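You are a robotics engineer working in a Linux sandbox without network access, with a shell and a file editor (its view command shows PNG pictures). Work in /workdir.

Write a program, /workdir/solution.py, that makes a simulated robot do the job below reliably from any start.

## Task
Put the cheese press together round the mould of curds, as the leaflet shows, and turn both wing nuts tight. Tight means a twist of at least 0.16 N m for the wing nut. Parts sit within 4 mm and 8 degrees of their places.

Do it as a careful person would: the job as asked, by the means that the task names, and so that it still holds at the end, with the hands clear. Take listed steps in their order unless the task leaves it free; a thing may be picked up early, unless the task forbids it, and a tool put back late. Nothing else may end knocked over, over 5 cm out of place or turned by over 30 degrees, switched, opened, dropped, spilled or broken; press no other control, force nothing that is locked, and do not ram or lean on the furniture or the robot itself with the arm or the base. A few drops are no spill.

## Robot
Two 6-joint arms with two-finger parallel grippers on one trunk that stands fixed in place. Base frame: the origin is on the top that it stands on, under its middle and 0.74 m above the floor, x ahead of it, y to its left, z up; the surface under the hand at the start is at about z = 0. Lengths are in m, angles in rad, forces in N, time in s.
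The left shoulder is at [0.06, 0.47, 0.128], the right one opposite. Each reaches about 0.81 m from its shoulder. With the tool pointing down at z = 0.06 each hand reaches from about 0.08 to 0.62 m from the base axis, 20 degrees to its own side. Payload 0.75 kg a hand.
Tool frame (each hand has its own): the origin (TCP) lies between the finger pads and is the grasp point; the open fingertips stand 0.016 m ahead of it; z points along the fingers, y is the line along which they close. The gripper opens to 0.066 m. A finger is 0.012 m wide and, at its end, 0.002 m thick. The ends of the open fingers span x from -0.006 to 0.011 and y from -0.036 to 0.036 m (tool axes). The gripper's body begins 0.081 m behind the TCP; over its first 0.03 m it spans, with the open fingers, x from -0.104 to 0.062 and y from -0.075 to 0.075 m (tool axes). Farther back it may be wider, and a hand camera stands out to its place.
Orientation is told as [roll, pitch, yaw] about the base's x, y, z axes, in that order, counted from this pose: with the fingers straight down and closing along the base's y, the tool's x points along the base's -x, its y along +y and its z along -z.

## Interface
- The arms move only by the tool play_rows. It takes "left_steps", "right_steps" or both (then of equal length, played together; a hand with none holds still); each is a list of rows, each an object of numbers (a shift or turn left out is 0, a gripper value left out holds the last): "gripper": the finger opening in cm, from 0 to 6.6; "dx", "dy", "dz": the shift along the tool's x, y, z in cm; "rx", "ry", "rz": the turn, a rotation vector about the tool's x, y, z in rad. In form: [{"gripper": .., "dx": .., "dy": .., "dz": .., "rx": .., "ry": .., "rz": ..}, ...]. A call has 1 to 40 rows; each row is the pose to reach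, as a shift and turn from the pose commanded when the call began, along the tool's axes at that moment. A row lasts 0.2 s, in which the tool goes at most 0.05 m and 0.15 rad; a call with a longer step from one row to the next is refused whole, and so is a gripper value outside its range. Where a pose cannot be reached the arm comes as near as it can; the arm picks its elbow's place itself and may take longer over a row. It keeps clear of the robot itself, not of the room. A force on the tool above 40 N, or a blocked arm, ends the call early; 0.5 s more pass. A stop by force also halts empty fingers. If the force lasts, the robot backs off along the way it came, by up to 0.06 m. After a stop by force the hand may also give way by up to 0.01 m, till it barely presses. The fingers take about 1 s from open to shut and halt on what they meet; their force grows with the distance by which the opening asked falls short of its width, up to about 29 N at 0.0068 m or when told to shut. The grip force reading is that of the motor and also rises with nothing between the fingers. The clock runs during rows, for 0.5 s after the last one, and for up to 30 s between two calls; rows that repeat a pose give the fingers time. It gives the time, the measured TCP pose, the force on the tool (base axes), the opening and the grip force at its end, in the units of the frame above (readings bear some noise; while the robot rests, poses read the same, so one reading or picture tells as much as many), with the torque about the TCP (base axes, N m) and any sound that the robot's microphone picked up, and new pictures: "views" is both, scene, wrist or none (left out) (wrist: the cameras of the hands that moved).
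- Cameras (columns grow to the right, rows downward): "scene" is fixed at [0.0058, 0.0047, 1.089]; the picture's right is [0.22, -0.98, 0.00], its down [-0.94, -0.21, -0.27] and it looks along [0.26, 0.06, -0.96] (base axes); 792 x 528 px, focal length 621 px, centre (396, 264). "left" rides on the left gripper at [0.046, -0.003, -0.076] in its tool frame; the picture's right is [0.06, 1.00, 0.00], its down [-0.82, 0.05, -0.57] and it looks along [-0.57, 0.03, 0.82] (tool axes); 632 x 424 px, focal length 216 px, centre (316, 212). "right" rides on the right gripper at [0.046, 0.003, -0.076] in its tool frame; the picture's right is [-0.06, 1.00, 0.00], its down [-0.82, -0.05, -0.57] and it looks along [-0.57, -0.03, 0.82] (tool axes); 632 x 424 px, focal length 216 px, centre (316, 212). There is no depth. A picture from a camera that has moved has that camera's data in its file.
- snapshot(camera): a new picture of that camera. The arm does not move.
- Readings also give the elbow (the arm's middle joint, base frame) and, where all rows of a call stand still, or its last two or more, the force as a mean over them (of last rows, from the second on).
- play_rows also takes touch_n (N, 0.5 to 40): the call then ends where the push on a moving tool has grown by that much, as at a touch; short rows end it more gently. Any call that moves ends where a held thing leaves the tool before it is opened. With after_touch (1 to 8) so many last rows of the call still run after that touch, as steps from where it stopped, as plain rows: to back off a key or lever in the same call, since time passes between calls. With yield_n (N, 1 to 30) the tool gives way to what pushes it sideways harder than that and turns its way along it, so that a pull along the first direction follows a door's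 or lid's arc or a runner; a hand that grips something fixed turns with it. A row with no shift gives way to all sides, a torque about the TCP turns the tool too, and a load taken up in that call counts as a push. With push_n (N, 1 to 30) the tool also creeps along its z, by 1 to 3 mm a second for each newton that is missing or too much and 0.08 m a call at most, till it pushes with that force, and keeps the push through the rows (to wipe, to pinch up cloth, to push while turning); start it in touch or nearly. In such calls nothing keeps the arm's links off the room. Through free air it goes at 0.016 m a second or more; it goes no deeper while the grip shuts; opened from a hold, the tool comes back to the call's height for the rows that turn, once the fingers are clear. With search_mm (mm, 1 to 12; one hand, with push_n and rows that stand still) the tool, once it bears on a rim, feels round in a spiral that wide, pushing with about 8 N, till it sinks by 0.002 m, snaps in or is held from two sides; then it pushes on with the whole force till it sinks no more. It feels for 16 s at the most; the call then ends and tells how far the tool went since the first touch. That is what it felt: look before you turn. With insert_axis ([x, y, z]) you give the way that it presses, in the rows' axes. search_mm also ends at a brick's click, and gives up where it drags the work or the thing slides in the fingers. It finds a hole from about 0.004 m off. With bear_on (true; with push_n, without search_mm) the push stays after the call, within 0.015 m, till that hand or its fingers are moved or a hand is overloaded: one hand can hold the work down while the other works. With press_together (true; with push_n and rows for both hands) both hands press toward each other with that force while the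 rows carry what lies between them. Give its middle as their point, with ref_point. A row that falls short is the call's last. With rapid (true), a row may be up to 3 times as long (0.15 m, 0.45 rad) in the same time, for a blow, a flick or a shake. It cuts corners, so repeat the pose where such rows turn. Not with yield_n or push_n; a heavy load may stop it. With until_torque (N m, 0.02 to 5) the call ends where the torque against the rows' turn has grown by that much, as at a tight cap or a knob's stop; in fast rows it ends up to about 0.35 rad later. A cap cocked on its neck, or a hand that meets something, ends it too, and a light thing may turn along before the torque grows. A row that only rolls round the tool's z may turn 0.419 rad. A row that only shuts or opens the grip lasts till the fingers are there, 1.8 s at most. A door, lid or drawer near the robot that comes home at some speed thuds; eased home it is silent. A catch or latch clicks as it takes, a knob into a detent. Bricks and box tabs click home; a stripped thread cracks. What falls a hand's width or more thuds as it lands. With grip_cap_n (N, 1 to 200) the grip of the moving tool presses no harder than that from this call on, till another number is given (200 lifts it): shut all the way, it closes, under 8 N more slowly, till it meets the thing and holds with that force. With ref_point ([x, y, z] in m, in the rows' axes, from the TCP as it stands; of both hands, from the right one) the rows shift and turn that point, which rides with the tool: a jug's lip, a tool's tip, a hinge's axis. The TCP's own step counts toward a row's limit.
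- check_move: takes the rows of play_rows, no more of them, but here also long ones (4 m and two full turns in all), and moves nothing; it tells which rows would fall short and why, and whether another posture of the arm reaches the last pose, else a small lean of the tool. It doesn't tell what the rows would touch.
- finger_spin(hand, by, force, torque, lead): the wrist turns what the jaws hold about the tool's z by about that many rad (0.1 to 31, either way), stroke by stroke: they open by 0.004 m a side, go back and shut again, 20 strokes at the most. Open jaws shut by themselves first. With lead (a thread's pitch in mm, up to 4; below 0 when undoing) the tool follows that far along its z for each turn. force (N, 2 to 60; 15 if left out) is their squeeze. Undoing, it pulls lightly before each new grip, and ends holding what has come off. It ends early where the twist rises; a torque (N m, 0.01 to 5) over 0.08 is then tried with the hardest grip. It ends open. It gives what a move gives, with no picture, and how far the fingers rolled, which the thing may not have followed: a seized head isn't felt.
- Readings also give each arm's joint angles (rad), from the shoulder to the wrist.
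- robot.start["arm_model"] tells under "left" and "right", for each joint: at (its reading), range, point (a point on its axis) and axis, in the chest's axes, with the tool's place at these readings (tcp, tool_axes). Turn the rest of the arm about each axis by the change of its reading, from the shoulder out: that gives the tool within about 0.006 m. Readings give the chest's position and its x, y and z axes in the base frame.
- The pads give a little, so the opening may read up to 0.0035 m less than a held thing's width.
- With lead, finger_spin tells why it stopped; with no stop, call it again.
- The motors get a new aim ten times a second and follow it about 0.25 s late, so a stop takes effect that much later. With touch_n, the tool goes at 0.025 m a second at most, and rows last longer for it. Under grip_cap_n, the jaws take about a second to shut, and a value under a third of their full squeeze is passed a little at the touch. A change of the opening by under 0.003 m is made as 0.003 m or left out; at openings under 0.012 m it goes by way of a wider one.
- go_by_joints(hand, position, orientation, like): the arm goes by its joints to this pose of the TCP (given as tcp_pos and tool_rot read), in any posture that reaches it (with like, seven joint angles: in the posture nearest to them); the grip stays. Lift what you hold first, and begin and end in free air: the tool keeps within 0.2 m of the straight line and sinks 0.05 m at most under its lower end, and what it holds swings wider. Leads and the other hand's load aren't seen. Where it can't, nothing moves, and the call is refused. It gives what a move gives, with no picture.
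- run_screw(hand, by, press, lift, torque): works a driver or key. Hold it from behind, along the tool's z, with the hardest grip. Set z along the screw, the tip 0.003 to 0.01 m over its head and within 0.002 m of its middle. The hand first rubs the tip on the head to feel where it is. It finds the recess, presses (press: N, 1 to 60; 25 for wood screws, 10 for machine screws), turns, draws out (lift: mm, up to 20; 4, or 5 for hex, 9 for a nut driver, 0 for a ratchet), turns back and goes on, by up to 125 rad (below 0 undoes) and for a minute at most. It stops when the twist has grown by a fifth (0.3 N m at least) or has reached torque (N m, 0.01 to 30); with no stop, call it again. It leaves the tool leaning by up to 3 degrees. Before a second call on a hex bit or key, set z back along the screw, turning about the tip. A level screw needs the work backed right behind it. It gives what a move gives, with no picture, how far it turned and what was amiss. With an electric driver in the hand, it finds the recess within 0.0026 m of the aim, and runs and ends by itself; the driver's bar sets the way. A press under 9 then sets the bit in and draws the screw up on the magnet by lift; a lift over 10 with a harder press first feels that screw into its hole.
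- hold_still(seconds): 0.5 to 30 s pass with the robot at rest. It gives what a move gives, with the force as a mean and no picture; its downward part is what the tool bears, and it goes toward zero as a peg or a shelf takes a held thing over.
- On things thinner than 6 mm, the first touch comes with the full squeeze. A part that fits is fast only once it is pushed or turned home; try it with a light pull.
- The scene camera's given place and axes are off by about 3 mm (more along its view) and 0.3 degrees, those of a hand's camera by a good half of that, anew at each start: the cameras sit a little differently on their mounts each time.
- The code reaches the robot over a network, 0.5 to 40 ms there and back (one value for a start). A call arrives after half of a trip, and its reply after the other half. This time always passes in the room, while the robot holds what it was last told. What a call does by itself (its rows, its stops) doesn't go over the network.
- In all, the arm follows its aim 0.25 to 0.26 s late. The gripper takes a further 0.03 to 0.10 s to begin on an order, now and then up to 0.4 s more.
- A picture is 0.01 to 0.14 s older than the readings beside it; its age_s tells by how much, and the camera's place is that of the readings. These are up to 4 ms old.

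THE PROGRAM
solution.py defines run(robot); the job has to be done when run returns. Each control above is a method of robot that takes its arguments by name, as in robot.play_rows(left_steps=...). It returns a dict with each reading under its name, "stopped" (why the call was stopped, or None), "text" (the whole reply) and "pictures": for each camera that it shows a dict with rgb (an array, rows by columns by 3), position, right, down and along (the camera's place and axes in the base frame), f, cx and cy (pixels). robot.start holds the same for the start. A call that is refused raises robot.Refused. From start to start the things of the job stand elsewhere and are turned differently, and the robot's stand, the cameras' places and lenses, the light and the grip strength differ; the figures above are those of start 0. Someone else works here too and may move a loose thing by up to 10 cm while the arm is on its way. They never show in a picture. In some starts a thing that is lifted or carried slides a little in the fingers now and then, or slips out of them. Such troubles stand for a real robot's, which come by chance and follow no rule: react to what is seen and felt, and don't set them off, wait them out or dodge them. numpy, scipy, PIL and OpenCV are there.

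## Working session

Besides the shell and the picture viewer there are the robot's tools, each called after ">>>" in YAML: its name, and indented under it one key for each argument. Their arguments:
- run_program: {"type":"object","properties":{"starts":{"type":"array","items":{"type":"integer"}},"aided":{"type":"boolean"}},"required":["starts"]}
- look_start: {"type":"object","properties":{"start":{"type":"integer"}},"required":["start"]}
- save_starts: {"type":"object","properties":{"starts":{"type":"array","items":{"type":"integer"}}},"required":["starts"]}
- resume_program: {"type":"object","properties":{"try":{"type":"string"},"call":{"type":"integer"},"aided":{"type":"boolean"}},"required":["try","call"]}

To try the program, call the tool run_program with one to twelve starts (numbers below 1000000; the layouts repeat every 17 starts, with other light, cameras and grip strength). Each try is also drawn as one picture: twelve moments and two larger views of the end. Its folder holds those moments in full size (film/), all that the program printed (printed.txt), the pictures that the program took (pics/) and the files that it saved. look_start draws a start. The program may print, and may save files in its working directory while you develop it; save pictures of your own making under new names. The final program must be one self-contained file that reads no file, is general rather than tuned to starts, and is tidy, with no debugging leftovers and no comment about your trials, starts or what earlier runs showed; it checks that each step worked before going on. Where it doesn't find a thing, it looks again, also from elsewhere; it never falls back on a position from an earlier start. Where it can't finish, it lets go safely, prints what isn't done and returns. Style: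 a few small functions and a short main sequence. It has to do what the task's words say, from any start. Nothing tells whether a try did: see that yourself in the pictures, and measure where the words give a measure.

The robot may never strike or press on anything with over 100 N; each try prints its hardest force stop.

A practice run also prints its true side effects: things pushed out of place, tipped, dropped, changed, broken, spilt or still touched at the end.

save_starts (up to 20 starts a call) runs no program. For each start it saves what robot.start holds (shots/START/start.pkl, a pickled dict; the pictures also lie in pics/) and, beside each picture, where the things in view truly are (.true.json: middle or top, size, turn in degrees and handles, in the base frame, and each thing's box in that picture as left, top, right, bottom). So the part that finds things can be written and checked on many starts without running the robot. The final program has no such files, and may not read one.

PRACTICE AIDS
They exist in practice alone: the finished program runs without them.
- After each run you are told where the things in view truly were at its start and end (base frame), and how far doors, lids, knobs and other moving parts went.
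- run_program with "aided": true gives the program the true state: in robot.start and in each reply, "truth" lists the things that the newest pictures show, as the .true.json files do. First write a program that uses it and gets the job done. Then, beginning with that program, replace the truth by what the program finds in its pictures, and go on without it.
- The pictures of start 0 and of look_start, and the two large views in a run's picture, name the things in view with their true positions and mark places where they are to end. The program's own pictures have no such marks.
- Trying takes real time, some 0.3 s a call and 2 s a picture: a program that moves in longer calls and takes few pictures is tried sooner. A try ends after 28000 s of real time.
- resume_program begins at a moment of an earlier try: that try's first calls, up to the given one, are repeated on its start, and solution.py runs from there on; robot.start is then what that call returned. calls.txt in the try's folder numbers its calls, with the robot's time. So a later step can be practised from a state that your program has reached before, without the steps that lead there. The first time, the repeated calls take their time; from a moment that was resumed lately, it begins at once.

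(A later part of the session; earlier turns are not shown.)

>>> run_program:
  starts: [0,2,4,6,9,11,12,15]
  aided: true

```text
start 0: the program crashed; ended at 2201 s after 1097 calls; force stops 0; side effects: cp nut0 is still touched; picture: runs/037_start0/film.png
truly, at the start (base frame, m): cheese press base middle [0.403, 0.064, 0.1], turned -2.0 degrees; drip tray middle [0.453, 0.24, 0.007], turned -72.0 degrees; draining dish middle [0.222, 0.278, 0.011], turned -42.0 degrees; curd mould middle [0.354, -0.346, 0.035], turned 22.0 degrees; wooden follower middle [0.465, -0.198, 0.015], turned -154.0 degrees; pusher block middle [0.073, -0.169, 0.017], turned 125.0 degrees; pressure bar middle [0.213, -0.013, 0.01], turned -100.0 degrees; pressure gauge middle [0.405, 0.375, 0.036], turned -90.0 degrees; press spring middle [0.336, 0.482, 0.015], turned -72.0 degrees; brass collar middle [0.28, 0.445, 0.004], turned -169.0 degrees; press spring middle [0.414, -0.068, 0.015], turned 82.0 degrees; brass collar middle [0.08, -0.07, 0.004], turned -104.0 degrees; wing nut middle [0.115, 0.049, 0.008], turned -165.0 degrees; wing nut middle [0.217, -0.264, 0.008], turned -19.0 degrees; leaflet middle [0.684, -0.017, 0.133], turned -90.0 degrees
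truly, at the end (base frame, m): cheese press base middle [0.335, 0.11, 0.1], turned 32.0 degrees; drip tray middle [0.335, 0.11, 0.037], turned -8.0 degrees; draining dish middle [0.336, 0.11, 0.044], turned 63.0 degrees; curd mould middle [0.337, 0.109, 0.073], turned 8.0 degrees; wooden follower middle [0.337, 0.109, 0.101], turned -123.0 degrees; pusher block middle [0.337, 0.109, 0.115], turned 170.0 degrees; pressure bar middle [0.334, 0.11, 0.142], turned 31.0 degrees; pressure gauge middle [0.334, 0.11, 0.166], turned -148.0 degrees; press spring middle [0.409, 0.156, 0.167], turned -3.0 degrees; brass collar middle [0.259, 0.065, 0.186], turned -134.0 degrees; press spring middle [0.259, 0.065, 0.167], turned 77.0 degrees; brass collar middle [0.41, 0.157, 0.186], turned 31.0 degrees; wing nut middle [0.26, 0.064, 0.209], turned -163.0 degrees; wing nut middle [0.41, 0.156, 0.209], turned -180.0 degrees; leaflet middle [0.684, -0.017, 0.133], turned -90.0 degrees
Traceback (most recent call last):
  File "solution.py", line 2089, in run
    left=list(itertools.dropwhile(lambda job: persist(room,*job[1:]),jobs)); persist(room,clear_off)
  File "solution.py", line 2089, in <lambda>
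    left=list(itertools.dropwhile(lambda job: persist(room,*job[1:]),jobs)); persist(room,clear_off)
                                              ~~~~~~~^^^^^^^^^^^^^^^
  File "solution.py", line 1974, in persist
    action(room, *arguments)
    ~~~~~~^^^^^^^^^^^^^^^^^^
  File "solution.py", line 1757, in tighten
    tight = [turn_nut(room, nut, strokes) for nut in nuts]
             ~~~~~~~~^^^^^^^^^^^^^^^^^^^^
  File "solution.py", line 1747, in turn_nut
    if tight := stroke(room, arm, nut):
                ~~~~~~^^^^^^^^^^^^^^^^
  File "solution.py", line 1730, in stroke
    say("   z %.1f gap %.1f" % (nut.T[2, 3] * 1e3, arm.gap * 1e3), np.array(arm.twists[-8:]), arm.force.round(), level=1 + (twist < 0.1))
    ~~~^^^^^^^^^^^^^^^^^^^^^^^^^^^^^^^^^^^^^^^^^^^^^^^^^^^^^^^^^^^^^^^^^^^^^^^^^^^^^^^^^^^^^^^^^^^^^^^^^^^^^^^^^^^^^^^^^^^^^^^^^^^^^^^^^^
  File "solution.py", line 2004, in say
    LAST.setdefault('all',[]).append('.'*(level>1)+' '.join(map(str,a)))
                                     ~~~^^~~~~~~~~
TypeError: can't multiply sequence by non-int of type 'numpy.bool'

start 2: the program crashed; ended at 2592 s after 1288 calls; force stops 0; side effects: cp nut0 is still touched; picture: runs/037_start2/film.png
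truly, at the start (base frame, m): cheese press base middle [0.311, -0.083, 0.1], turned -89.0 degrees; drip tray middle [0.375, 0.164, 0.007], turned -90.0 degrees; draining dish middle [0.202, 0.143, 0.011], turned -75.0 degrees; curd mould middle [0.114, -0.304, 0.035], turned -169.0 degrees; wooden follower middle [0.271, -0.285, 0.015], turned -60.0 degrees; pusher block middle [0.458, -0.126, 0.017], turned -49.0 degrees; pressure bar middle [0.179, -0.066, 0.01], turned 78.0 degrees; pressure gauge middle [0.355, 0.275, 0.036], turned -90.0 degrees; press spring middle [0.418, 0.034, 0.015], turned 34.0 degrees; brass collar middle [0.214, 0.339, 0.004], turned -116.0 degrees; press spring middle [0.411, -0.255, 0.015], turned 88.0 degrees; brass collar middle [0.4, -0.388, 0.004], turned 93.0 degrees; wing nut middle [0.481, 0.003, 0.008], turned -138.0 degrees; wing nut middle [0.241, -0.435, 0.008], turned -110.0 degrees; leaflet middle [0.625, -0.062, 0.133], turned -91.0 degrees; dairy towel middle [0.63, -0.47, 0.008], turned -82.0 degrees
truly, at the end (base frame, m): cheese press base middle [0.301, -0.025, 0.1], turned -87.0 degrees; drip tray middle [0.301, -0.026, 0.037], turned -130.0 degrees; draining dish middle [0.3, -0.026, 0.044], turned -101.0 degrees; curd mould middle [0.301, -0.026, 0.073], turned -109.0 degrees; wooden follower middle [0.301, -0.027, 0.101], turned -41.0 degrees; pusher block middle [0.301, -0.027, 0.115], turned -2.0 degrees; pressure bar middle [0.301, -0.026, 0.142], turned 93.0 degrees; pressure gauge middle [0.301, -0.026, 0.166], turned -87.0 degrees; press spring middle [0.296, 0.062, 0.167], turned 90.0 degrees; brass collar middle [0.296, 0.063, 0.186], turned -39.0 degrees; press spring middle [0.305, -0.114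, 0.167], turned 37.0 degrees; brass collar middle [0.304, -0.113, 0.186], turned 121.0 degrees; wing nut middle [0.296, 0.063, 0.209], turned -161.0 degrees; wing nut middle [0.305, -0.113, 0.209], turned -75.0 degrees; leaflet middle [0.625, -0.062, 0.133], turned -91.0 degrees; dairy towel middle [0.63, -0.47, 0.008], turned -82.0 degrees
Setback: the follower does not lie as it did
Setback: the fingers do not get round the nut
Setback: the fingers do not get round the nut
Setback: the fingers do not get round the nut
Setback: the fingers do not get round the nut
Setback: the nut is not in the fingers as it should be
Traceback (most recent call last):
  File "solution.py", line 2089, in run
    left=list(itertools.dropwhile(lambda job: persist(room,*job[1:]),jobs)); persist(room,clear_off)
  File "solution.py", line 2089, in <lambda>
    left=list(itertools.dropwhile(lambda job: persist(room,*job[1:]),jobs)); persist(room,clear_off)
                                              ~~~~~~~^^^^^^^^^^^^^^^
  File "solution.py", line 1974, in persist
    action(room, *arguments)
    ~~~~~~^^^^^^^^^^^^^^^^^^
  File "solution.py", line 1757, in tighten
    tight = [turn_nut(room, nut, strokes) for nut in nuts]
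             ~~~~~~~~^^^^^^^^^^^^^^^^^^^^
  File "solution.py", line 1747, in turn_nut
    if tight := stroke(room, arm, nut):
                ~~~~~~^^^^^^^^^^^^^^^^
  File "solution.py", line 1730, in stroke
    say("   z %.1f gap %.1f" % (nut.T[2, 3] * 1e3, arm.gap * 1e3), np.array(arm.twists[-8:]), arm.force.round(), level=1 + (twist < 0.1))
    ~~~^^^^^^^^^^^^^^^^^^^^^^^^^^^^^^^^^^^^^^^^^^^^^^^^^^^^^^^^^^^^^^^^^^^^^^^^^^^^^^^^^^^^^^^^^^^^^^^^^^^^^^^^^^^^^^^^^^^^^^^^^^^^^^^^^^
  File "solution.py", line 2004, in say
    LAST.setdefault('all',[]).append('.'*(level>1)+' '.join(map(str,a)))
                                     ~~~^^~~~~~~~~
TypeError: can't multiply sequence by non-int of type 'numpy.bool'

start 4: the program crashed; ended at 2157 s after 1054 calls; force stops 0; side effects: cp nut1 is still touched; picture: runs/037_start4/film.png
truly, at the start (base frame, m): cheese press base middle [0.377, 0.032, 0.1], turned -89.0 degrees; drip tray middle [0.502, 0.229, 0.007], turned 2.0 degrees; draining dish middle [0.289, 0.317, 0.011], turned 86.0 degrees; curd mould middle [0.308, -0.179, 0.035], turned -85.0 degrees; wooden follower middle [0.525, 0.035, 0.015], turned 82.0 degrees; pusher block middle [0.49, -0.202, 0.017], turned -107.0 degrees; pressure bar middle [0.255, 0.089, 0.01], turned -87.0 degrees; pressure gauge middle [0.405, 0.375, 0.036], turned -90.0 degrees; press spring middle [0.285, 0.458, 0.015], turned 81.0 degrees; brass collar middle [0.165, 0.041, 0.004], turned -114.0 degrees; press spring middle [0.246, -0.357, 0.015], turned -89.0 degrees; brass collar middle [0.348, -0.311, 0.004], turned 37.0 degrees; wing nut middle [0.19, 0.361, 0.008], turned 162.0 degrees; wing nut middle [0.101, -0.064, 0.008], turned -57.0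 degrees; leaflet middle [0.693, -0.017, 0.133], turned -89.0 degrees
truly, at the end (base frame, m): cheese press base middle [0.342, 0.01, 0.1], turned -108.0 degrees; drip tray middle [0.342, 0.01, 0.037], turned -2.0 degrees; draining dish middle [0.341, 0.01, 0.044], turned -11.0 degrees; curd mould middle [0.342, 0.01, 0.073], turned -59.0 degrees; wooden follower middle [0.342, 0.011, 0.101], turned 135.0 degrees; pusher block middle [0.342, 0.011, 0.115], turned -125.0 degrees; pressure bar middle [0.343, 0.01, 0.142], turned -108.0 degrees; pressure gauge middle [0.343, 0.01, 0.166], turned -108.0 degrees; press spring middle [0.37, 0.094, 0.167], turned 16.0 degrees; brass collar middle [0.37, 0.094, 0.186], turned -109.0 degrees; press spring middle [0.315, -0.073, 0.167], turned -158.0 degrees; brass collar middle [0.315, -0.073, 0.186], turned -31.0 degrees; wing nut middle [0.369, 0.094, 0.209], turned 175.0 degrees; wing nut middle [0.315, -0.073, 0.208], turned -35.0 degrees; leaflet middle [0.693, -0.017, 0.133], turned -89.0 degrees
Setback: the block does not lie as it did
Traceback (most recent call last):
  File "solution.py", line 2089, in run
    left=list(itertools.dropwhile(lambda job: persist(room,*job[1:]),jobs)); persist(room,clear_off)
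  File "solution.py", line 2089, in <lambda>
    left=list(itertools.dropwhile(lambda job: persist(room,*job[1:]),jobs)); persist(room,clear_off)
                                              ~~~~~~~^^^^^^^^^^^^^^^
  File "solution.py", line 1974, in persist
    action(room, *arguments)
    ~~~~~~^^^^^^^^^^^^^^^^^^
  File "solution.py", line 1757, in tighten
    tight = [turn_nut(room, nut, strokes) for nut in nuts]
             ~~~~~~~~^^^^^^^^^^^^^^^^^^^^
  File "solution.py", line 1747, in turn_nut
    if tight := stroke(room, arm, nut):
                ~~~~~~^^^^^^^^^^^^^^^^
  File "solution.py", line 1730, in stroke
    say("   z %.1f gap %.1f" % (nut.T[2, 3] * 1e3, arm.gap * 1e3), np.array(arm.twists[-8:]), arm.force.round(), level=1 + (twist < 0.1))
    ~~~^^^^^^^^^^^^^^^^^^^^^^^^^^^^^^^^^^^^^^^^^^^^^^^^^^^^^^^^^^^^^^^^^^^^^^^^^^^^^^^^^^^^^^^^^^^^^^^^^^^^^^^^^^^^^^^^^^^^^^^^^^^^^^^^^^
  File "solution.py", line 2004, in say
    LAST.setdefault('all',[]).append('.'*(level>1)+' '.join(map(str,a)))
                                     ~~~^^~~~~~~~~
TypeError: can't multiply sequence by non-int of type 'numpy.bool'

start 6: the program crashed; ended at 2546 s after 1317 calls; force stops 0; side effects: cp nut1 is still touched; picture: runs/037_start6/film.png
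truly, at the start (base frame, m): cheese press base middle [0.405, -0.042, 0.1], turned -3.0 degrees; drip tray middle [0.446, 0.144, 0.007], turned -52.0 degrees; draining dish middle [0.22, 0.145, 0.011], turned -2.0 degrees; curd mould middle [0.337, -0.201, 0.035], turned -89.0 degrees; wooden follower middle [0.427, -0.446, 0.015], turned 134.0 degrees; pusher block middle [0.05, -0.217, 0.017], turned 46.0 degrees; pressure bar middle [0.215, -0.07, 0.01], turned -90.0 degrees; pressure gauge middle [0.405, 0.275, 0.036], turned -90.0 degrees; press spring middle [0.543, 0.334, 0.015], turned -22.0 degrees; brass collar middle [0.205, 0.316, 0.004], turned -131.0 degrees; brass collar middle [0.121, -0.151, 0.004], turned -29.0 degrees; wing nut middle [0.012, 0.128, 0.008], turned 139.0 degrees; wing nut middle [0.258, 0.016, 0.008], turned 104.0 degrees; leaflet middle [0.678, -0.068, 0.133], turned -88.0 degrees
truly, at the end (base frame, m): cheese press base middle [0.369, -0.114, 0.1], turned -44.0 degrees; drip tray middle [0.37, -0.115, 0.037], turned -50.0 degrees; draining dish middle [0.372, -0.115, 0.044], turned 45.0 degrees; curd mould middle [0.373, -0.115, 0.073], turned -177.0 degrees; wooden follower middle [0.373, -0.115, 0.101], turned 104.0 degrees; pusher block middle [0.373, -0.116, 0.115], turned -101.0 degrees; pressure bar middle [0.369, -0.114, 0.142], turned 137.0 degrees; pressure gauge middle [0.369, -0.114, 0.166], turned 137.0 degrees; press spring middle [0.305, -0.054, 0.167], turned -78.0 degrees; brass collar middle [0.306, -0.053, 0.186], turned -108.0 degrees; press spring middle [0.433, -0.175, 0.167], turned 57.0 degrees; brass collar middle [0.433, -0.174, 0.186], turned 165.0 degrees; wing nut middle [0.305, -0.053,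 0.209], turned 89.0 degrees; wing nut middle [0.433, -0.175, 0.209], turned 122.0 degrees; leaflet middle [0.678, -0.068, 0.133], turned -88.0 degrees; dairy towel middle [0.68, -0.47, 0.008], turned -82.0 degrees
Setback: the tray does not lie as it did
Traceback (most recent call last):
  File "solution.py", line 2089, in run
    left=list(itertools.dropwhile(lambda job: persist(room,*job[1:]),jobs)); persist(room,clear_off)
  File "solution.py", line 2089, in <lambda>
    left=list(itertools.dropwhile(lambda job: persist(room,*job[1:]),jobs)); persist(room,clear_off)
                                              ~~~~~~~^^^^^^^^^^^^^^^
  File "solution.py", line 1974, in persist
    action(room, *arguments)
    ~~~~~~^^^^^^^^^^^^^^^^^^
  File "solution.py", line 1757, in tighten
    tight = [turn_nut(room, nut, strokes) for nut in nuts]
             ~~~~~~~~^^^^^^^^^^^^^^^^^^^^
  File "solution.py", line 1747, in turn_nut
    if tight := stroke(room, arm, nut):
                ~~~~~~^^^^^^^^^^^^^^^^
  File "solution.py", line 1730, in stroke
    say("   z %.1f gap %.1f" % (nut.T[2, 3] * 1e3, arm.gap * 1e3), np.array(arm.twists[-8:]), arm.force.round(), level=1 + (twist < 0.1))
    ~~~^^^^^^^^^^^^^^^^^^^^^^^^^^^^^^^^^^^^^^^^^^^^^^^^^^^^^^^^^^^^^^^^^^^^^^^^^^^^^^^^^^^^^^^^^^^^^^^^^^^^^^^^^^^^^^^^^^^^^^^^^^^^^^^^^^
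  File "solution.py", line 2004, in say
    LAST.setdefault('all',[]).append('.'*(level>1)+' '.join(map(str,a)))
                                     ~~~^^~~~~~~~~
TypeError: can't multiply sequence by non-int of type 'numpy.bool'

start 9: the program crashed; ended at 2388 s after 1169 calls; force stops 0; side effects: cp nut1 is still touched; picture: runs/037_start9/film.png
truly, at the start (base frame, m): cheese press base middle [0.436, -0.062, 0.1], turned 12.0 degrees; drip tray middle [0.384, 0.138, 0.007], turned 45.0 degrees; draining dish middle [0.149, 0.072, 0.011], turned -69.0 degrees; curd mould middle [0.076, -0.185, 0.035], turned 90.0 degrees; wooden follower middle [0.497, -0.261, 0.015], turned 162.0 degrees; pusher block middle [0.323, -0.512, 0.017], turned 144.0 degrees; pressure bar middle [0.263, -0.162, 0.01], turned -95.0 degrees; pressure gauge middle [0.405, 0.275, 0.036], turned -90.0 degrees; press spring middle [0.185, 0.296, 0.015], turned -139.0 degrees; brass collar middle [0.298, 0.364, 0.004], turned 84.0 degrees; press spring middle [0.385, -0.311, 0.015], turned 90.0 degrees; brass collar middle [0.247, -0.374, 0.004], turned -123.0 degrees; wing nut middle [0.449, 0.294, 0.008], turned -122.0 degrees; wing nut middle [0.181, -0.335, 0.008], turned 17.0 degrees; leaflet middle [0.689, -0.103, 0.133], turned -88.0 degrees
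truly, at the end (base frame, m): cheese press base middle [0.289, -0.141, 0.1], turned 28.0 degrees; drip tray middle [0.289, -0.142, 0.037], turned 161.0 degrees; draining dish middle [0.289, -0.141, 0.044], turned -100.0 degrees; curd mould middle [0.289, -0.14, 0.073], turned 31.0 degrees; wooden follower middle [0.289, -0.141, 0.101], turned 167.0 degrees; pusher block middle [0.289, -0.141, 0.115], turned -155.0 degrees; pressure bar middle [0.288, -0.141, 0.142], turned -151.0 degrees; pressure gauge middle [0.289, -0.141, 0.166], turned -151.0 degrees; press spring middle [0.365, -0.099, 0.167], turned 146.0 degrees; brass collar middle [0.211, -0.183, 0.186], turned 149.0 degrees; press spring middle [0.211, -0.183, 0.167], turned 141.0 degrees; brass collar middle [0.366, -0.1, 0.186], turned 26.0 degrees; wing nut middle [0.366, -0.099, 0.209], turned 99.0 degrees; wing nut middle [0.211, -0.183, 0.209], turned -33.0 degrees
Setback: the fingers do not get round the nut
Traceback (most recent call last):
  File "solution.py", line 2089, in run
    left=list(itertools.dropwhile(lambda job: persist(room,*job[1:]),jobs)); persist(room,clear_off)
  File "solution.py", line 2089, in <lambda>
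    left=list(itertools.dropwhile(lambda job: persist(room,*job[1:]),jobs)); persist(room,clear_off)
                                              ~~~~~~~^^^^^^^^^^^^^^^
  File "solution.py", line 1974, in persist
    action(room, *arguments)
    ~~~~~~^^^^^^^^^^^^^^^^^^
  File "solution.py", line 1757, in tighten
    tight = [turn_nut(room, nut, strokes) for nut in nuts]
             ~~~~~~~~^^^^^^^^^^^^^^^^^^^^
  File "solution.py", line 1747, in turn_nut
    if tight := stroke(room, arm, nut):
                ~~~~~~^^^^^^^^^^^^^^^^
  File "solution.py", line 1730, in stroke
    say("   z %.1f gap %.1f" % (nut.T[2, 3] * 1e3, arm.gap * 1e3), np.array(arm.twists[-8:]), arm.force.round(), level=1 + (twist < 0.1))
    ~~~^^^^^^^^^^^^^^^^^^^^^^^^^^^^^^^^^^^^^^^^^^^^^^^^^^^^^^^^^^^^^^^^^^^^^^^^^^^^^^^^^^^^^^^^^^^^^^^^^^^^^^^^^^^^^^^^^^^^^^^^^^^^^^^^^^
  File "solution.py", line 2004, in say
    LAST.setdefault('all',[]).append('.'*(level>1)+' '.join(map(str,a)))
                                     ~~~^^~~~~~~~~
TypeError: can't multiply sequence by non-int of type 'numpy.bool'

start 11: the program crashed; ended at 2427 s after 1166 calls; force stops 0; side effects: cp nut0 is still touched; picture: runs/037_start11/film.png
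truly, at the start (base frame, m): cheese press base middle [0.423, -0.028, 0.1], turned 40.0 degrees; drip tray middle [0.438, 0.186, 0.007], turned -173.0 degrees; draining dish middle [0.264, 0.218, 0.011], turned -84.0 degrees; curd mould middle [0.32, -0.437, 0.035], turned 164.0 degrees; wooden follower middle [0.482, -0.238, 0.015], turned -2.0 degrees; pusher block middle [0.228, -0.228, 0.017], turned -97.0 degrees; pressure bar middle [0.248, -0.068, 0.01], turned -94.0 degrees; pressure gauge middle [0.405, 0.325, 0.036], turned -90.0 degrees; press spring middle [0.418, 0.404, 0.015], turned 22.0 degrees; brass collar middle [0.188, 0.094, 0.004], turned -9.0 degrees; press spring middle [0.434, -0.341, 0.015], turned 164.0 degrees; brass collar middle [0.092, -0.19, 0.004], turned 180.0 degrees; wing nut middle [0.161, -0.033, 0.008], turned 148.0 degrees; wing nut middle [0.119, -0.301, 0.008], turned 43.0 degrees; leaflet middle [0.693, -0.002, 0.133], turned -90.0 degrees
truly, at the end (base frame, m): cheese press base middle [0.353, 0.016, 0.1], turned 82.0 degrees; drip tray middle [0.352, 0.016, 0.037], turned -91.0 degrees; draining dish middle [0.353, 0.017, 0.044], turned -152.0 degrees; curd mould middle [0.354, 0.016, 0.073], turned -141.0 degrees; wooden follower middle [0.354, 0.017, 0.101], turned 80.0 degrees; pusher block middle [0.354, 0.017, 0.115], turned -111.0 degrees; pressure bar middle [0.353, 0.016, 0.142], turned -98.0 degrees; pressure gauge middle [0.353, 0.017, 0.166], turned -98.0 degrees; press spring middle [0.365, 0.103, 0.167], turned 104.0 degrees; brass collar middle [0.341, -0.071, 0.186], turned 0.0 degrees; press spring middle [0.341, -0.071, 0.167], turned -123.0 degrees; brass collar middle [0.365, 0.103, 0.186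], turned -86.0 degrees; wing nut middle [0.365, 0.103, 0.209], turned -149.0 degrees; wing nut middle [0.34, -0.071, 0.209], turned 113.0 degrees; leaflet middle [0.693, -0.002, 0.133], turned -90.0 degrees
Setback: the tray does not lie as it did
Setback: the right arm was stopped in row 1 (right hand): the held thing left the tool; the commanded pose is now the measured one
Traceback (most recent call last):
  File "solution.py", line 2089, in run
    left=list(itertools.dropwhile(lambda job: persist(room,*job[1:]),jobs)); persist(room,clear_off)
  File "solution.py", line 2089, in <lambda>
    left=list(itertools.dropwhile(lambda job: persist(room,*job[1:]),jobs)); persist(room,clear_off)
                                              ~~~~~~~^^^^^^^^^^^^^^^
  File "solution.py", line 1974, in persist
    action(room, *arguments)
    ~~~~~~^^^^^^^^^^^^^^^^^^
  File "solution.py", line 1757, in tighten
    tight = [turn_nut(room, nut, strokes) for nut in nuts]
             ~~~~~~~~^^^^^^^^^^^^^^^^^^^^
  File "solution.py", line 1747, in turn_nut
    if tight := stroke(room, arm, nut):
                ~~~~~~^^^^^^^^^^^^^^^^
  File "solution.py", line 1730, in stroke
    say("   z %.1f gap %.1f" % (nut.T[2, 3] * 1e3, arm.gap * 1e3), np.array(arm.twists[-8:]), arm.force.round(), level=1 + (twist < 0.1))
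    ~~~^^^^^^^^^^^^^^^^^^^^^^^^^^^^^^^^^^^^^^^^^^^^^^^^^^^^^^^^^^^^^^^^^^^^^^^^^^^^^^^^^^^^^^^^^^^^^^^^^^^^^^^^^^^^^^^^^^^^^^^^^^^^^^^^^^
  File "solution.py", line 2004, in say
    LAST.setdefault('all',[]).append('.'*(level>1)+' '.join(map(str,a)))
                                     ~~~^^~~~~~~~~
TypeError: can't multiply sequence by non-int of type 'numpy.bool'

start 12: the program crashed; ended at 2423 s after 1157 calls; force stops 0; side effects: cp nut1 is still touched; picture: runs/037_start12/film.png
truly, at the start (base frame, m): cheese press base middle [0.415, 0.076, 0.1], turned 175.0 degrees; drip tray middle [0.461, 0.294, 0.007], turned 41.0 degrees; draining dish middle [0.288, 0.29, 0.011], turned -86.0 degrees; curd mould middle [0.211, -0.146, 0.035], turned -2.0 degrees; wooden follower middle [0.429, -0.089, 0.015], turned 19.0 degrees; pusher block middle [0.422, -0.354, 0.017], turned -40.0 degrees; pressure bar middle [0.202, 0.09, 0.01], turned 73.0 degrees; pressure gauge middle [0.405, 0.425, 0.036], turned -90.0 degrees; press spring middle [0.199, 0.304, 0.015], turned 99.0 degrees; brass collar middle [0.264, 0.445, 0.004], turned -142.0 degrees; press spring middle [0.073, -0.135, 0.015], turned -155.0 degrees; brass collar middle [0.074, 0.028, 0.004], turned -8.0 degrees; wing nut middle [0.152, -0.274, 0.008], turned -59.0 degrees; dairy towel middle [0.68, -0.32, 0.008], turned -82.0 degrees; garden cabbage middle [0.67, -0.78, 0.068], turned -90.0 degrees
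truly, at the end (base frame, m): cheese press base middle [0.297, 0.136, 0.1], turned 153.0 degrees; drip tray middle [0.298, 0.136, 0.037], turned 40.0 degrees; draining dish middle [0.299, 0.137, 0.044], turned -26.0 degrees; curd mould middle [0.3, 0.136, 0.073], turned -26.0 degrees; wooden follower middle [0.299, 0.136, 0.101], turned -18.0 degrees; pusher block middle [0.3, 0.136, 0.115], turned -64.0 degrees; pressure bar middle [0.298, 0.137, 0.142], turned -27.0 degrees; pressure gauge middle [0.298, 0.137, 0.166], turned -27.0 degrees; press spring middle [0.377, 0.097, 0.167], turned -53.0 degrees; brass collar middle [0.219, 0.176, 0.186], turned 66.0 degrees; press spring middle [0.219, 0.177, 0.167], turned -101.0 degrees; brass collar middle [0.376, 0.097, 0.186], turned 88.0 degrees; wing nut middle [0.376, 0.097, 0.209], turned -24.0 degrees; wing nut middle [0.219, 0.176, 0.208], turned 24.0 degrees
Setback: the block does not lie as it did
Traceback (most recent call last):
  File "solution.py", line 2089, in run
    left=list(itertools.dropwhile(lambda job: persist(room,*job[1:]),jobs)); persist(room,clear_off)
  File "solution.py", line 2089, in <lambda>
    left=list(itertools.dropwhile(lambda job: persist(room,*job[1:]),jobs)); persist(room,clear_off)
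                                              ~~~~~~~^^^^^^^^^^^^^^^
  File "solution.py", line 1974, in persist
    action(room, *arguments)
    ~~~~~~^^^^^^^^^^^^^^^^^^
  File "solution.py", line 1757, in tighten
    tight = [turn_nut(room, nut, strokes) for nut in nuts]
             ~~~~~~~~^^^^^^^^^^^^^^^^^^^^
  File "solution.py", line 1747, in turn_nut
    if tight := stroke(room, arm, nut):
                ~~~~~~^^^^^^^^^^^^^^^^
  File "solution.py", line 1730, in stroke
    say("   z %.1f gap %.1f" % (nut.T[2, 3] * 1e3, arm.gap * 1e3), np.array(arm.twists[-8:]), arm.force.round(), level=1 + (twist < 0.1))
    ~~~^^^^^^^^^^^^^^^^^^^^^^^^^^^^^^^^^^^^^^^^^^^^^^^^^^^^^^^^^^^^^^^^^^^^^^^^^^^^^^^^^^^^^^^^^^^^^^^^^^^^^^^^^^^^^^^^^^^^^^^^^^^^^^^^^^
  File "solution.py", line 2004, in say
    LAST.setdefault('all',[]).append('.'*(level>1)+' '.join(map(str,a)))
                                     ~~~^^~~~~~~~~
TypeError: can't multiply sequence by non-int of type 'numpy.bool'

start 15: the program crashed; ended at 2218 s after 1095 calls; force stops 0; side effects: cp nut0 is still touched; picture: runs/037_start15/film.png
truly, at the start (base frame, m): cheese press base middle [0.379, 0.015, 0.1], turned -95.0 degrees; drip tray middle [0.548, 0.365, 0.007], turned 155.0 degrees; draining dish middle [0.245, 0.245, 0.011], turned 2.0 degrees; curd mould middle [0.262, -0.25, 0.035], turned -100.0 degrees; wooden follower middle [0.418, -0.179, 0.015], turned -81.0 degrees; pusher block middle [0.383, -0.298, 0.017], turned -168.0 degrees; pressure bar middle [0.168, 0.002, 0.01], turned 107.0 degrees; press spring middle [0.332, 0.432, 0.015], turned 24.0 degrees; brass collar middle [0.363, 0.195, 0.004], turned -82.0 degrees; press spring middle [0.069, -0.132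, 0.015], turned -52.0 degrees; brass collar middle [0.486, -0.391, 0.004], turned -27.0 degrees; wing nut middle [0.499, 0.181, 0.008], turned 160.0 degrees; wing nut middle [0.076, -0.072, 0.008], turned 63.0 degrees; leaflet middle [0.658, 0.027, 0.133], turned -91.0 degrees
truly, at the end (base frame, m): cheese press base middle [0.381, 0.016, 0.1], turned -96.0 degrees; drip tray middle [0.381, 0.016, 0.037], turned 106.0 degrees; draining dish middle [0.38, 0.016, 0.044], turned -63.0 degrees; curd mould middle [0.381, 0.016, 0.073], turned -61.0 degrees; wooden follower middle [0.382, 0.017, 0.101], turned -88.0 degrees; pusher block middle [0.382, 0.017, 0.115], turned -142.0 degrees; pressure bar middle [0.382, 0.016, 0.142], turned 84.0 degrees; pressure gauge middle [0.382, 0.016, 0.166], turned -96.0 degrees; press spring middle [0.392, 0.104, 0.167], turned -89.0 degrees; brass collar middle [0.392, 0.103, 0.186], turned -123.0 degrees; press spring middle [0.372, -0.071, 0.167], turned -147.0 degrees; brass collar middle [0.372, -0.072, 0.186], turned 6.0 degrees; wing nut middle [0.391, 0.103, 0.209], turned 40.0 degrees; wing nut middle [0.371, -0.072, 0.209], turned 84.0 degrees; leaflet middle [0.658, 0.027, 0.133], turned -91.0 degrees
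Traceback (most recent call last):
  File "solution.py", line 2089, in run
    left=list(itertools.dropwhile(lambda job: persist(room,*job[1:]),jobs)); persist(room,clear_off)
  File "solution.py", line 2089, in <lambda>
    left=list(itertools.dropwhile(lambda job: persist(room,*job[1:]),jobs)); persist(room,clear_off)
                                              ~~~~~~~^^^^^^^^^^^^^^^
  File "solution.py", line 1974, in persist
    action(room, *arguments)
    ~~~~~~^^^^^^^^^^^^^^^^^^
  File "solution.py", line 1757, in tighten
    tight = [turn_nut(room, nut, strokes) for nut in nuts]
             ~~~~~~~~^^^^^^^^^^^^^^^^^^^^
  File "solution.py", line 1747, in turn_nut
    if tight := stroke(room, arm, nut):
                ~~~~~~^^^^^^^^^^^^^^^^
  File "solution.py", line 1730, in stroke
    say("   z %.1f gap %.1f" % (nut.T[2, 3] * 1e3, arm.gap * 1e3), np.array(arm.twists[-8:]), arm.force.round(), level=1 + (twist < 0.1))
    ~~~^^^^^^^^^^^^^^^^^^^^^^^^^^^^^^^^^^^^^^^^^^^^^^^^^^^^^^^^^^^^^^^^^^^^^^^^^^^^^^^^^^^^^^^^^^^^^^^^^^^^^^^^^^^^^^^^^^^^^^^^^^^^^^^^^^
  File "solution.py", line 2004, in say
    LAST.setdefault('all',[]).append('.'*(level>1)+' '.join(map(str,a)))
                                     ~~~^^~~~~~~~~
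TypeError: can't multiply sequence by non-int of type 'numpy.bool'
```

```bash
cd /workdir && cat dev/common.py && cat dev/e12.py && cat lg.sh mk.sh build.sh && ls runs | tail -20 && wc -l src/*
```

```text
import pickle, time
np.set_printoptions(precision=2,suppress=True,linewidth=200)
NAMES={'cheese press base':'base','drip tray':'tray','draining dish':'dish','curd mould':'mould','wooden follower':'follower','pusher block':'block','pressure bar':'bar','pressure gauge':'gauge','press spring':'spring','brass collar':'collar','wing nut':'nut'}
def truths(r): return [(NAMES[t['name']],t) for t in r.get('truth',[]) if t['name'] in NAMES]
def truth_pose(t): return upright([*t['centre'][:2],t['foot_top_z'][0]],t['yaw']*DEG)
def mm(d): return np.r_[d[:3]*1e3,d[3:]/DEG]
LOG=[]; VERB=0; LAST={"limit":5}
def say(*a,level=1):
    if level<=VERB: print(*a)
    LAST.setdefault('all',[]).append('.'*(level>1)+' '.join(map(str,a)))
def keep(view): return dict(image=cv2.imencode('.jpg',view.image.astype(np.uint8),[cv2.IMWRITE_JPEG_QUALITY,95,cv2.IMWRITE_JPEG_SAMPLING_FACTOR,cv2.IMWRITE_JPEG_SAMPLING_FACTOR_444])[1],camera=view.T,f=view.f,centre=view.centre,table=view.table,front=[([(q.corners,q.colour,q.flat) for q in sh],T) for sh,T in view.front])
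def note(tag,arm,view,part,fit,level=2):
    say('[%d] %s %s: moved'%(len(LOG),tag,part.kind),mm(change(part.T,fit.T)),'sup %.2f/%.2f n %d'%(fit.support,fit.weakest,fit.count),level=level if fit.weakest>.5 else 1)
    LOG.append(dict(tag=tag,views=[keep(view)],fits=[(part.kind,part.T.copy(),fit.T)],others=[(p.kind,p.T.copy()) for p in LAST['room'].parts if p is not part]))
def note_all(room,views,parts,fits):
    say('[%d] %d views'%(len(LOG),len(views)),' '.join('%s %.2f/%.2f/%d'%(p.kind[:3],f.support,f.weakest,f.count) for p,f in zip(parts,fits)),'moved',mm(change(parts[-1].T,fits[-1].T)),level=2 if fits[-1].weakest>.5 else 1)
    LOG.append(dict(tag='measure',truth=sum((truths(r) for r in room.robot.shots[::-1][:2]),[]),views=[keep(v) for v in views],fits=[(p.kind,p.T.copy(),f.T) for p,f in zip(parts,fits)],others=[(p.kind,p.T.copy()) for p in room.parts if p not in parts]))
def dump():
    pickle.dump(LOG,open('log.pkl','wb')); open('all.txt','w').write('\n'.join(LAST.get('all',[])))
class Counter:
    def __init__(s,robot): s.r=robot; s.n=0; s.start=robot.start; s.Refused=robot.Refused; s.last=None; s.shots=[]
    def __getattr__(s,k):
        if k.startswith('__'): raise AttributeError(k)
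        f=getattr(s.r,k)
        def call(**kw):
            s.n+=1; s.last=f(**kw)
            if k=='snapshot': s.shots=s.shots[-1:]+[s.last]
            return s.last
        return call
def checkpoint(room,tag):
    rb=room.robot; room.robot=None
    for a in room.arms: a.robot=None
    pickle.dump(dict(lens={a.side:dict(a.lens,rgb=np.zeros((424,632,1),np.uint8)) for a in room.arms},arms=[{k:v for k,v in vars(a).items() if k not in('held','other','lens')} for a in room.arms],scene_error=room.scene_error,home=room.home,held=[room.parts.index(a.held) if a.held else None for a in room.arms],parts=[(p.kind,p.T,p.seat) for p in room.parts],fixed=[([k for k in('CAMERA_POST','ARM_FOOT','HOLDER','LEAFLET') if globals()[k] is sh][0],T) for sh,T in room.fixed]),open('state_%d.pkl'%rb.n,'wb'))
    room.robot=rb
    for a in room.arms: a.robot=rb
    say('== %s call %d cpu %.0f'%(tag,rb.n,time.process_time()))
def restore(robot,data):
    LENS=data.get('lens') or {k:dict(f=216.,cx=316,cy=212,rgb=np.zeros((424,632,1),np.uint8)) for k in('left','right')}
    room=Room.__new__(Room); room.robot=robot; room.random=np.random.default_rng(0)
    room.parts=[Part(k,T) for k,T,s in data['parts']]
    for p,(k,T,s) in zip(room.parts,data['parts']): p.seat=s
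    room.base=room.parts[0]; room.fixed=[(globals()[sh],T) for sh,T in data['fixed']]; room.failed=[]; room.begun=None; room.scene=None; room.home=data.get('home',room.base.T); room.scene_error=data['scene_error']; room.arms=[]
    for d,h in zip(data['arms'],data['held']):
        a=Arm.__new__(Arm); a.edges=np.zeros((2,6)); a.twists=[]; vars(a).update(d); a.robot=robot; a.held=None if h is None else room.parts[h]; room.arms.append(a); a.lens=LENS[a.side]
    room.arms[1].other,room.arms[0].other=room.arms
    LAST['room']=room; return room
def aided_room(robot):
    room=LAST['room']=Room(robot)
    for a in room.arms:
        a.reset(a.posed(PARKED)); a.find_mount([robot.start['pictures'][a.side],a.picture()])
    sc=robot.snapshot(camera='scene')
    for n,t in truths(sc):
        T=truth_pose(t)
        if n=='nut': T=T@pose([0,0,.008],turn(X*np.pi/2))@pose([0,0,-.011])
        room.parts.append(Part(n,T))
        if n=='gauge': room.fixed.append((HOLDER,T))
    room.base=room.parts[0]; room.base.seat=np.eye(4); add_leaflet(room,sc)
    return room
def true_rel(room,part):
    tr=sum((truths(r) for r in room.robot.shots[::-1][:2]),[])
    B=[t for n,t in tr if n=='base']; C=[t for n,t in tr if n==part.kind]
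    if not B or not C: return None
    t=min(C,key=lambda t:norm(np.array(t['centre'])-part.T[:3,3])); B=truth_pose(B[0]); B[2,3]=0
    if abs(wrap(bearing(B[:,0])-bearing(room.base.T[:,0])))>1.5: B=B@upright([0,0,0],np.pi)
    return np.r_[apply(inv(B),t['centre'])[:2]*1e3,np.array(t['foot_top_z'])*1e3,wrap(t['yaw']*DEG-bearing(B[:,0]),np.pi)/DEG]
def report(room,arm,part=None,fresh=False):
    part=part or arm.held; room.things()
    if fresh: arm.other.picture()
    if not room.robot.shots or 'truth' not in room.robot.shots[-1]: return
    R=inv(room.base.T)@part.T; say('   believed',np.r_[R[:3,3]*1e3,R[:2,2]/DEG,wrap(bearing(R[:,0]),np.pi)/DEG].round(1),'true',np.round(true_rel(room,part),1) if true_rel(room,part) is not None else None)
def add_leaflet(room,r):
    for t in r['truth']:
        if t['name']=='leaflet': room.fixed.append((LEAFLET,upright([*t['centre'][:2],0],t['yaw']*DEG+np.pi/2)@pose([-.096,0,0])))
def truth_near(room,kind,T):
    C=[t for r in room.robot.shots[::-1][:1] for n,t in truths(r) if n==kind]
    if not C: return 'unseen'
    c=apply(T,[0,0,.011*(kind=='nut')]); t=min(C,key=lambda t:norm(np.array(t['centre'][:2])-c[:2])); return '%.0f'%(norm(np.array(t['centre'][:2])-c[:2])*1e3)
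def note_seen(room,view,part,score):
    near=view.f<400; d=truth_near(room,part.kind,part.T)
    say('[%d] %s %s'%(len(LOG),'near' if near else 'scene',part.kind),(part.T[:2,3]*1e3).round(),'lean %.0f score %.2f off %s'%(lean(part.T)/DEG,score,d),level=1 if score<.4+.1*near or d=='unseen' or int(d)>15 else 2)
    if near: LOG.append(dict(tag='seen',views=[keep(view)],fits=[(part.kind,part.T.copy(),part.T.copy())],others=[(p.kind,p.T.copy()) for p in room.parts if p is not part]))
def note_plan(part,c,direct):
    say('##',part.kind,c.arm.side,'cost %.1f'%c.cost,'pick',np.degrees(c.arm.stance(c.start)[3:]).round(),'put',np.degrees(c.arm.stance(c.end)[3:]).round(),'' if direct else 'RELAY')
def note_setback(room):
    import sys; LAST.setdefault('all',[]).append('SETBACK call %d log %d: %s'%(room.robot.n,len(LOG),sys.exc_info()[1]))
    checkpoint(room,'setback'); LAST['setbacks']=LAST.get('setbacks',0)+1
    if LAST['setbacks']>LAST.get('limit',3): raise SystemError('too many setbacks')
def run(robot):
    robot=Counter(robot); LAST['limit']=9
    try:
        if 'STATE' in globals():
            robot.n=CALL0; room=restore(robot,STATE); jobs=JOBS[3:]
            if any(p.kind=='nut' for p in room.fitted()): jobs=JOBS[-3:]
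        else: room=LAST['room']=Room(robot); jobs=JOBS
        left=list(itertools.dropwhile(lambda job: persist(room,*job[1:]),jobs)); persist(room,clear_off)
        print('NOT DONE' if left else 'done',*[j[0] for j in left[:1]])
    except SystemError as e: print('GAVE UP',e)
    finally: dump()
#!/bin/bash
# lg.sh run_dir [from-pattern] [to-pattern]: the main lines of a run's log
sed -n "/${2:-.}/,/${3:-ZZZZ}/p" runs/$1/all.txt | grep -v '^\.' | cut -c1-170
#!/bin/bash
# usage: mk.sh run_dir call devfile...   (embeds the saved state for resume_program)
python - "$1" "$2" > dev/_state.py <<'P'
import sys,base64,zlib
print("import base64,zlib\nSTATE=pickle.loads(zlib.decompress(base64.b64decode(%r)))\nCALL0=%s"%(base64.b64encode(zlib.compress(open('runs/%s/state_%s.pkl'%tuple(sys.argv[1:]),'rb').read())),sys.argv[2]))
P
shift 2; ./build.sh dev/common.py dev/_state.py "$@"
#!/bin/bash
# usage: build.sh [dev files...]
cat src/*.py > lib.py
cat lib.py "$@" > solution.py
033_start13
033_start14
033_start16
034_start1
034_start13
034_start14
034_start16
035_start13
035_start3
036_start13
036_start16
036_start3
037_start0
037_start11
037_start12
037_start15
037_start2
037_start4
037_start6
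037_start9
   91 src/a_geo.py
  105 src/b_shapes.py
  251 src/c_sight.py
  292 src/d_arm.py
  152 src/e_room.py
   67 src/f_calibrate.py
  269 src/g_survey.py
  459 src/h_handle.py
   76 src/i_nuts.py
  102 src/j_drag.py
  130 src/k_main.py
 1994 total
```

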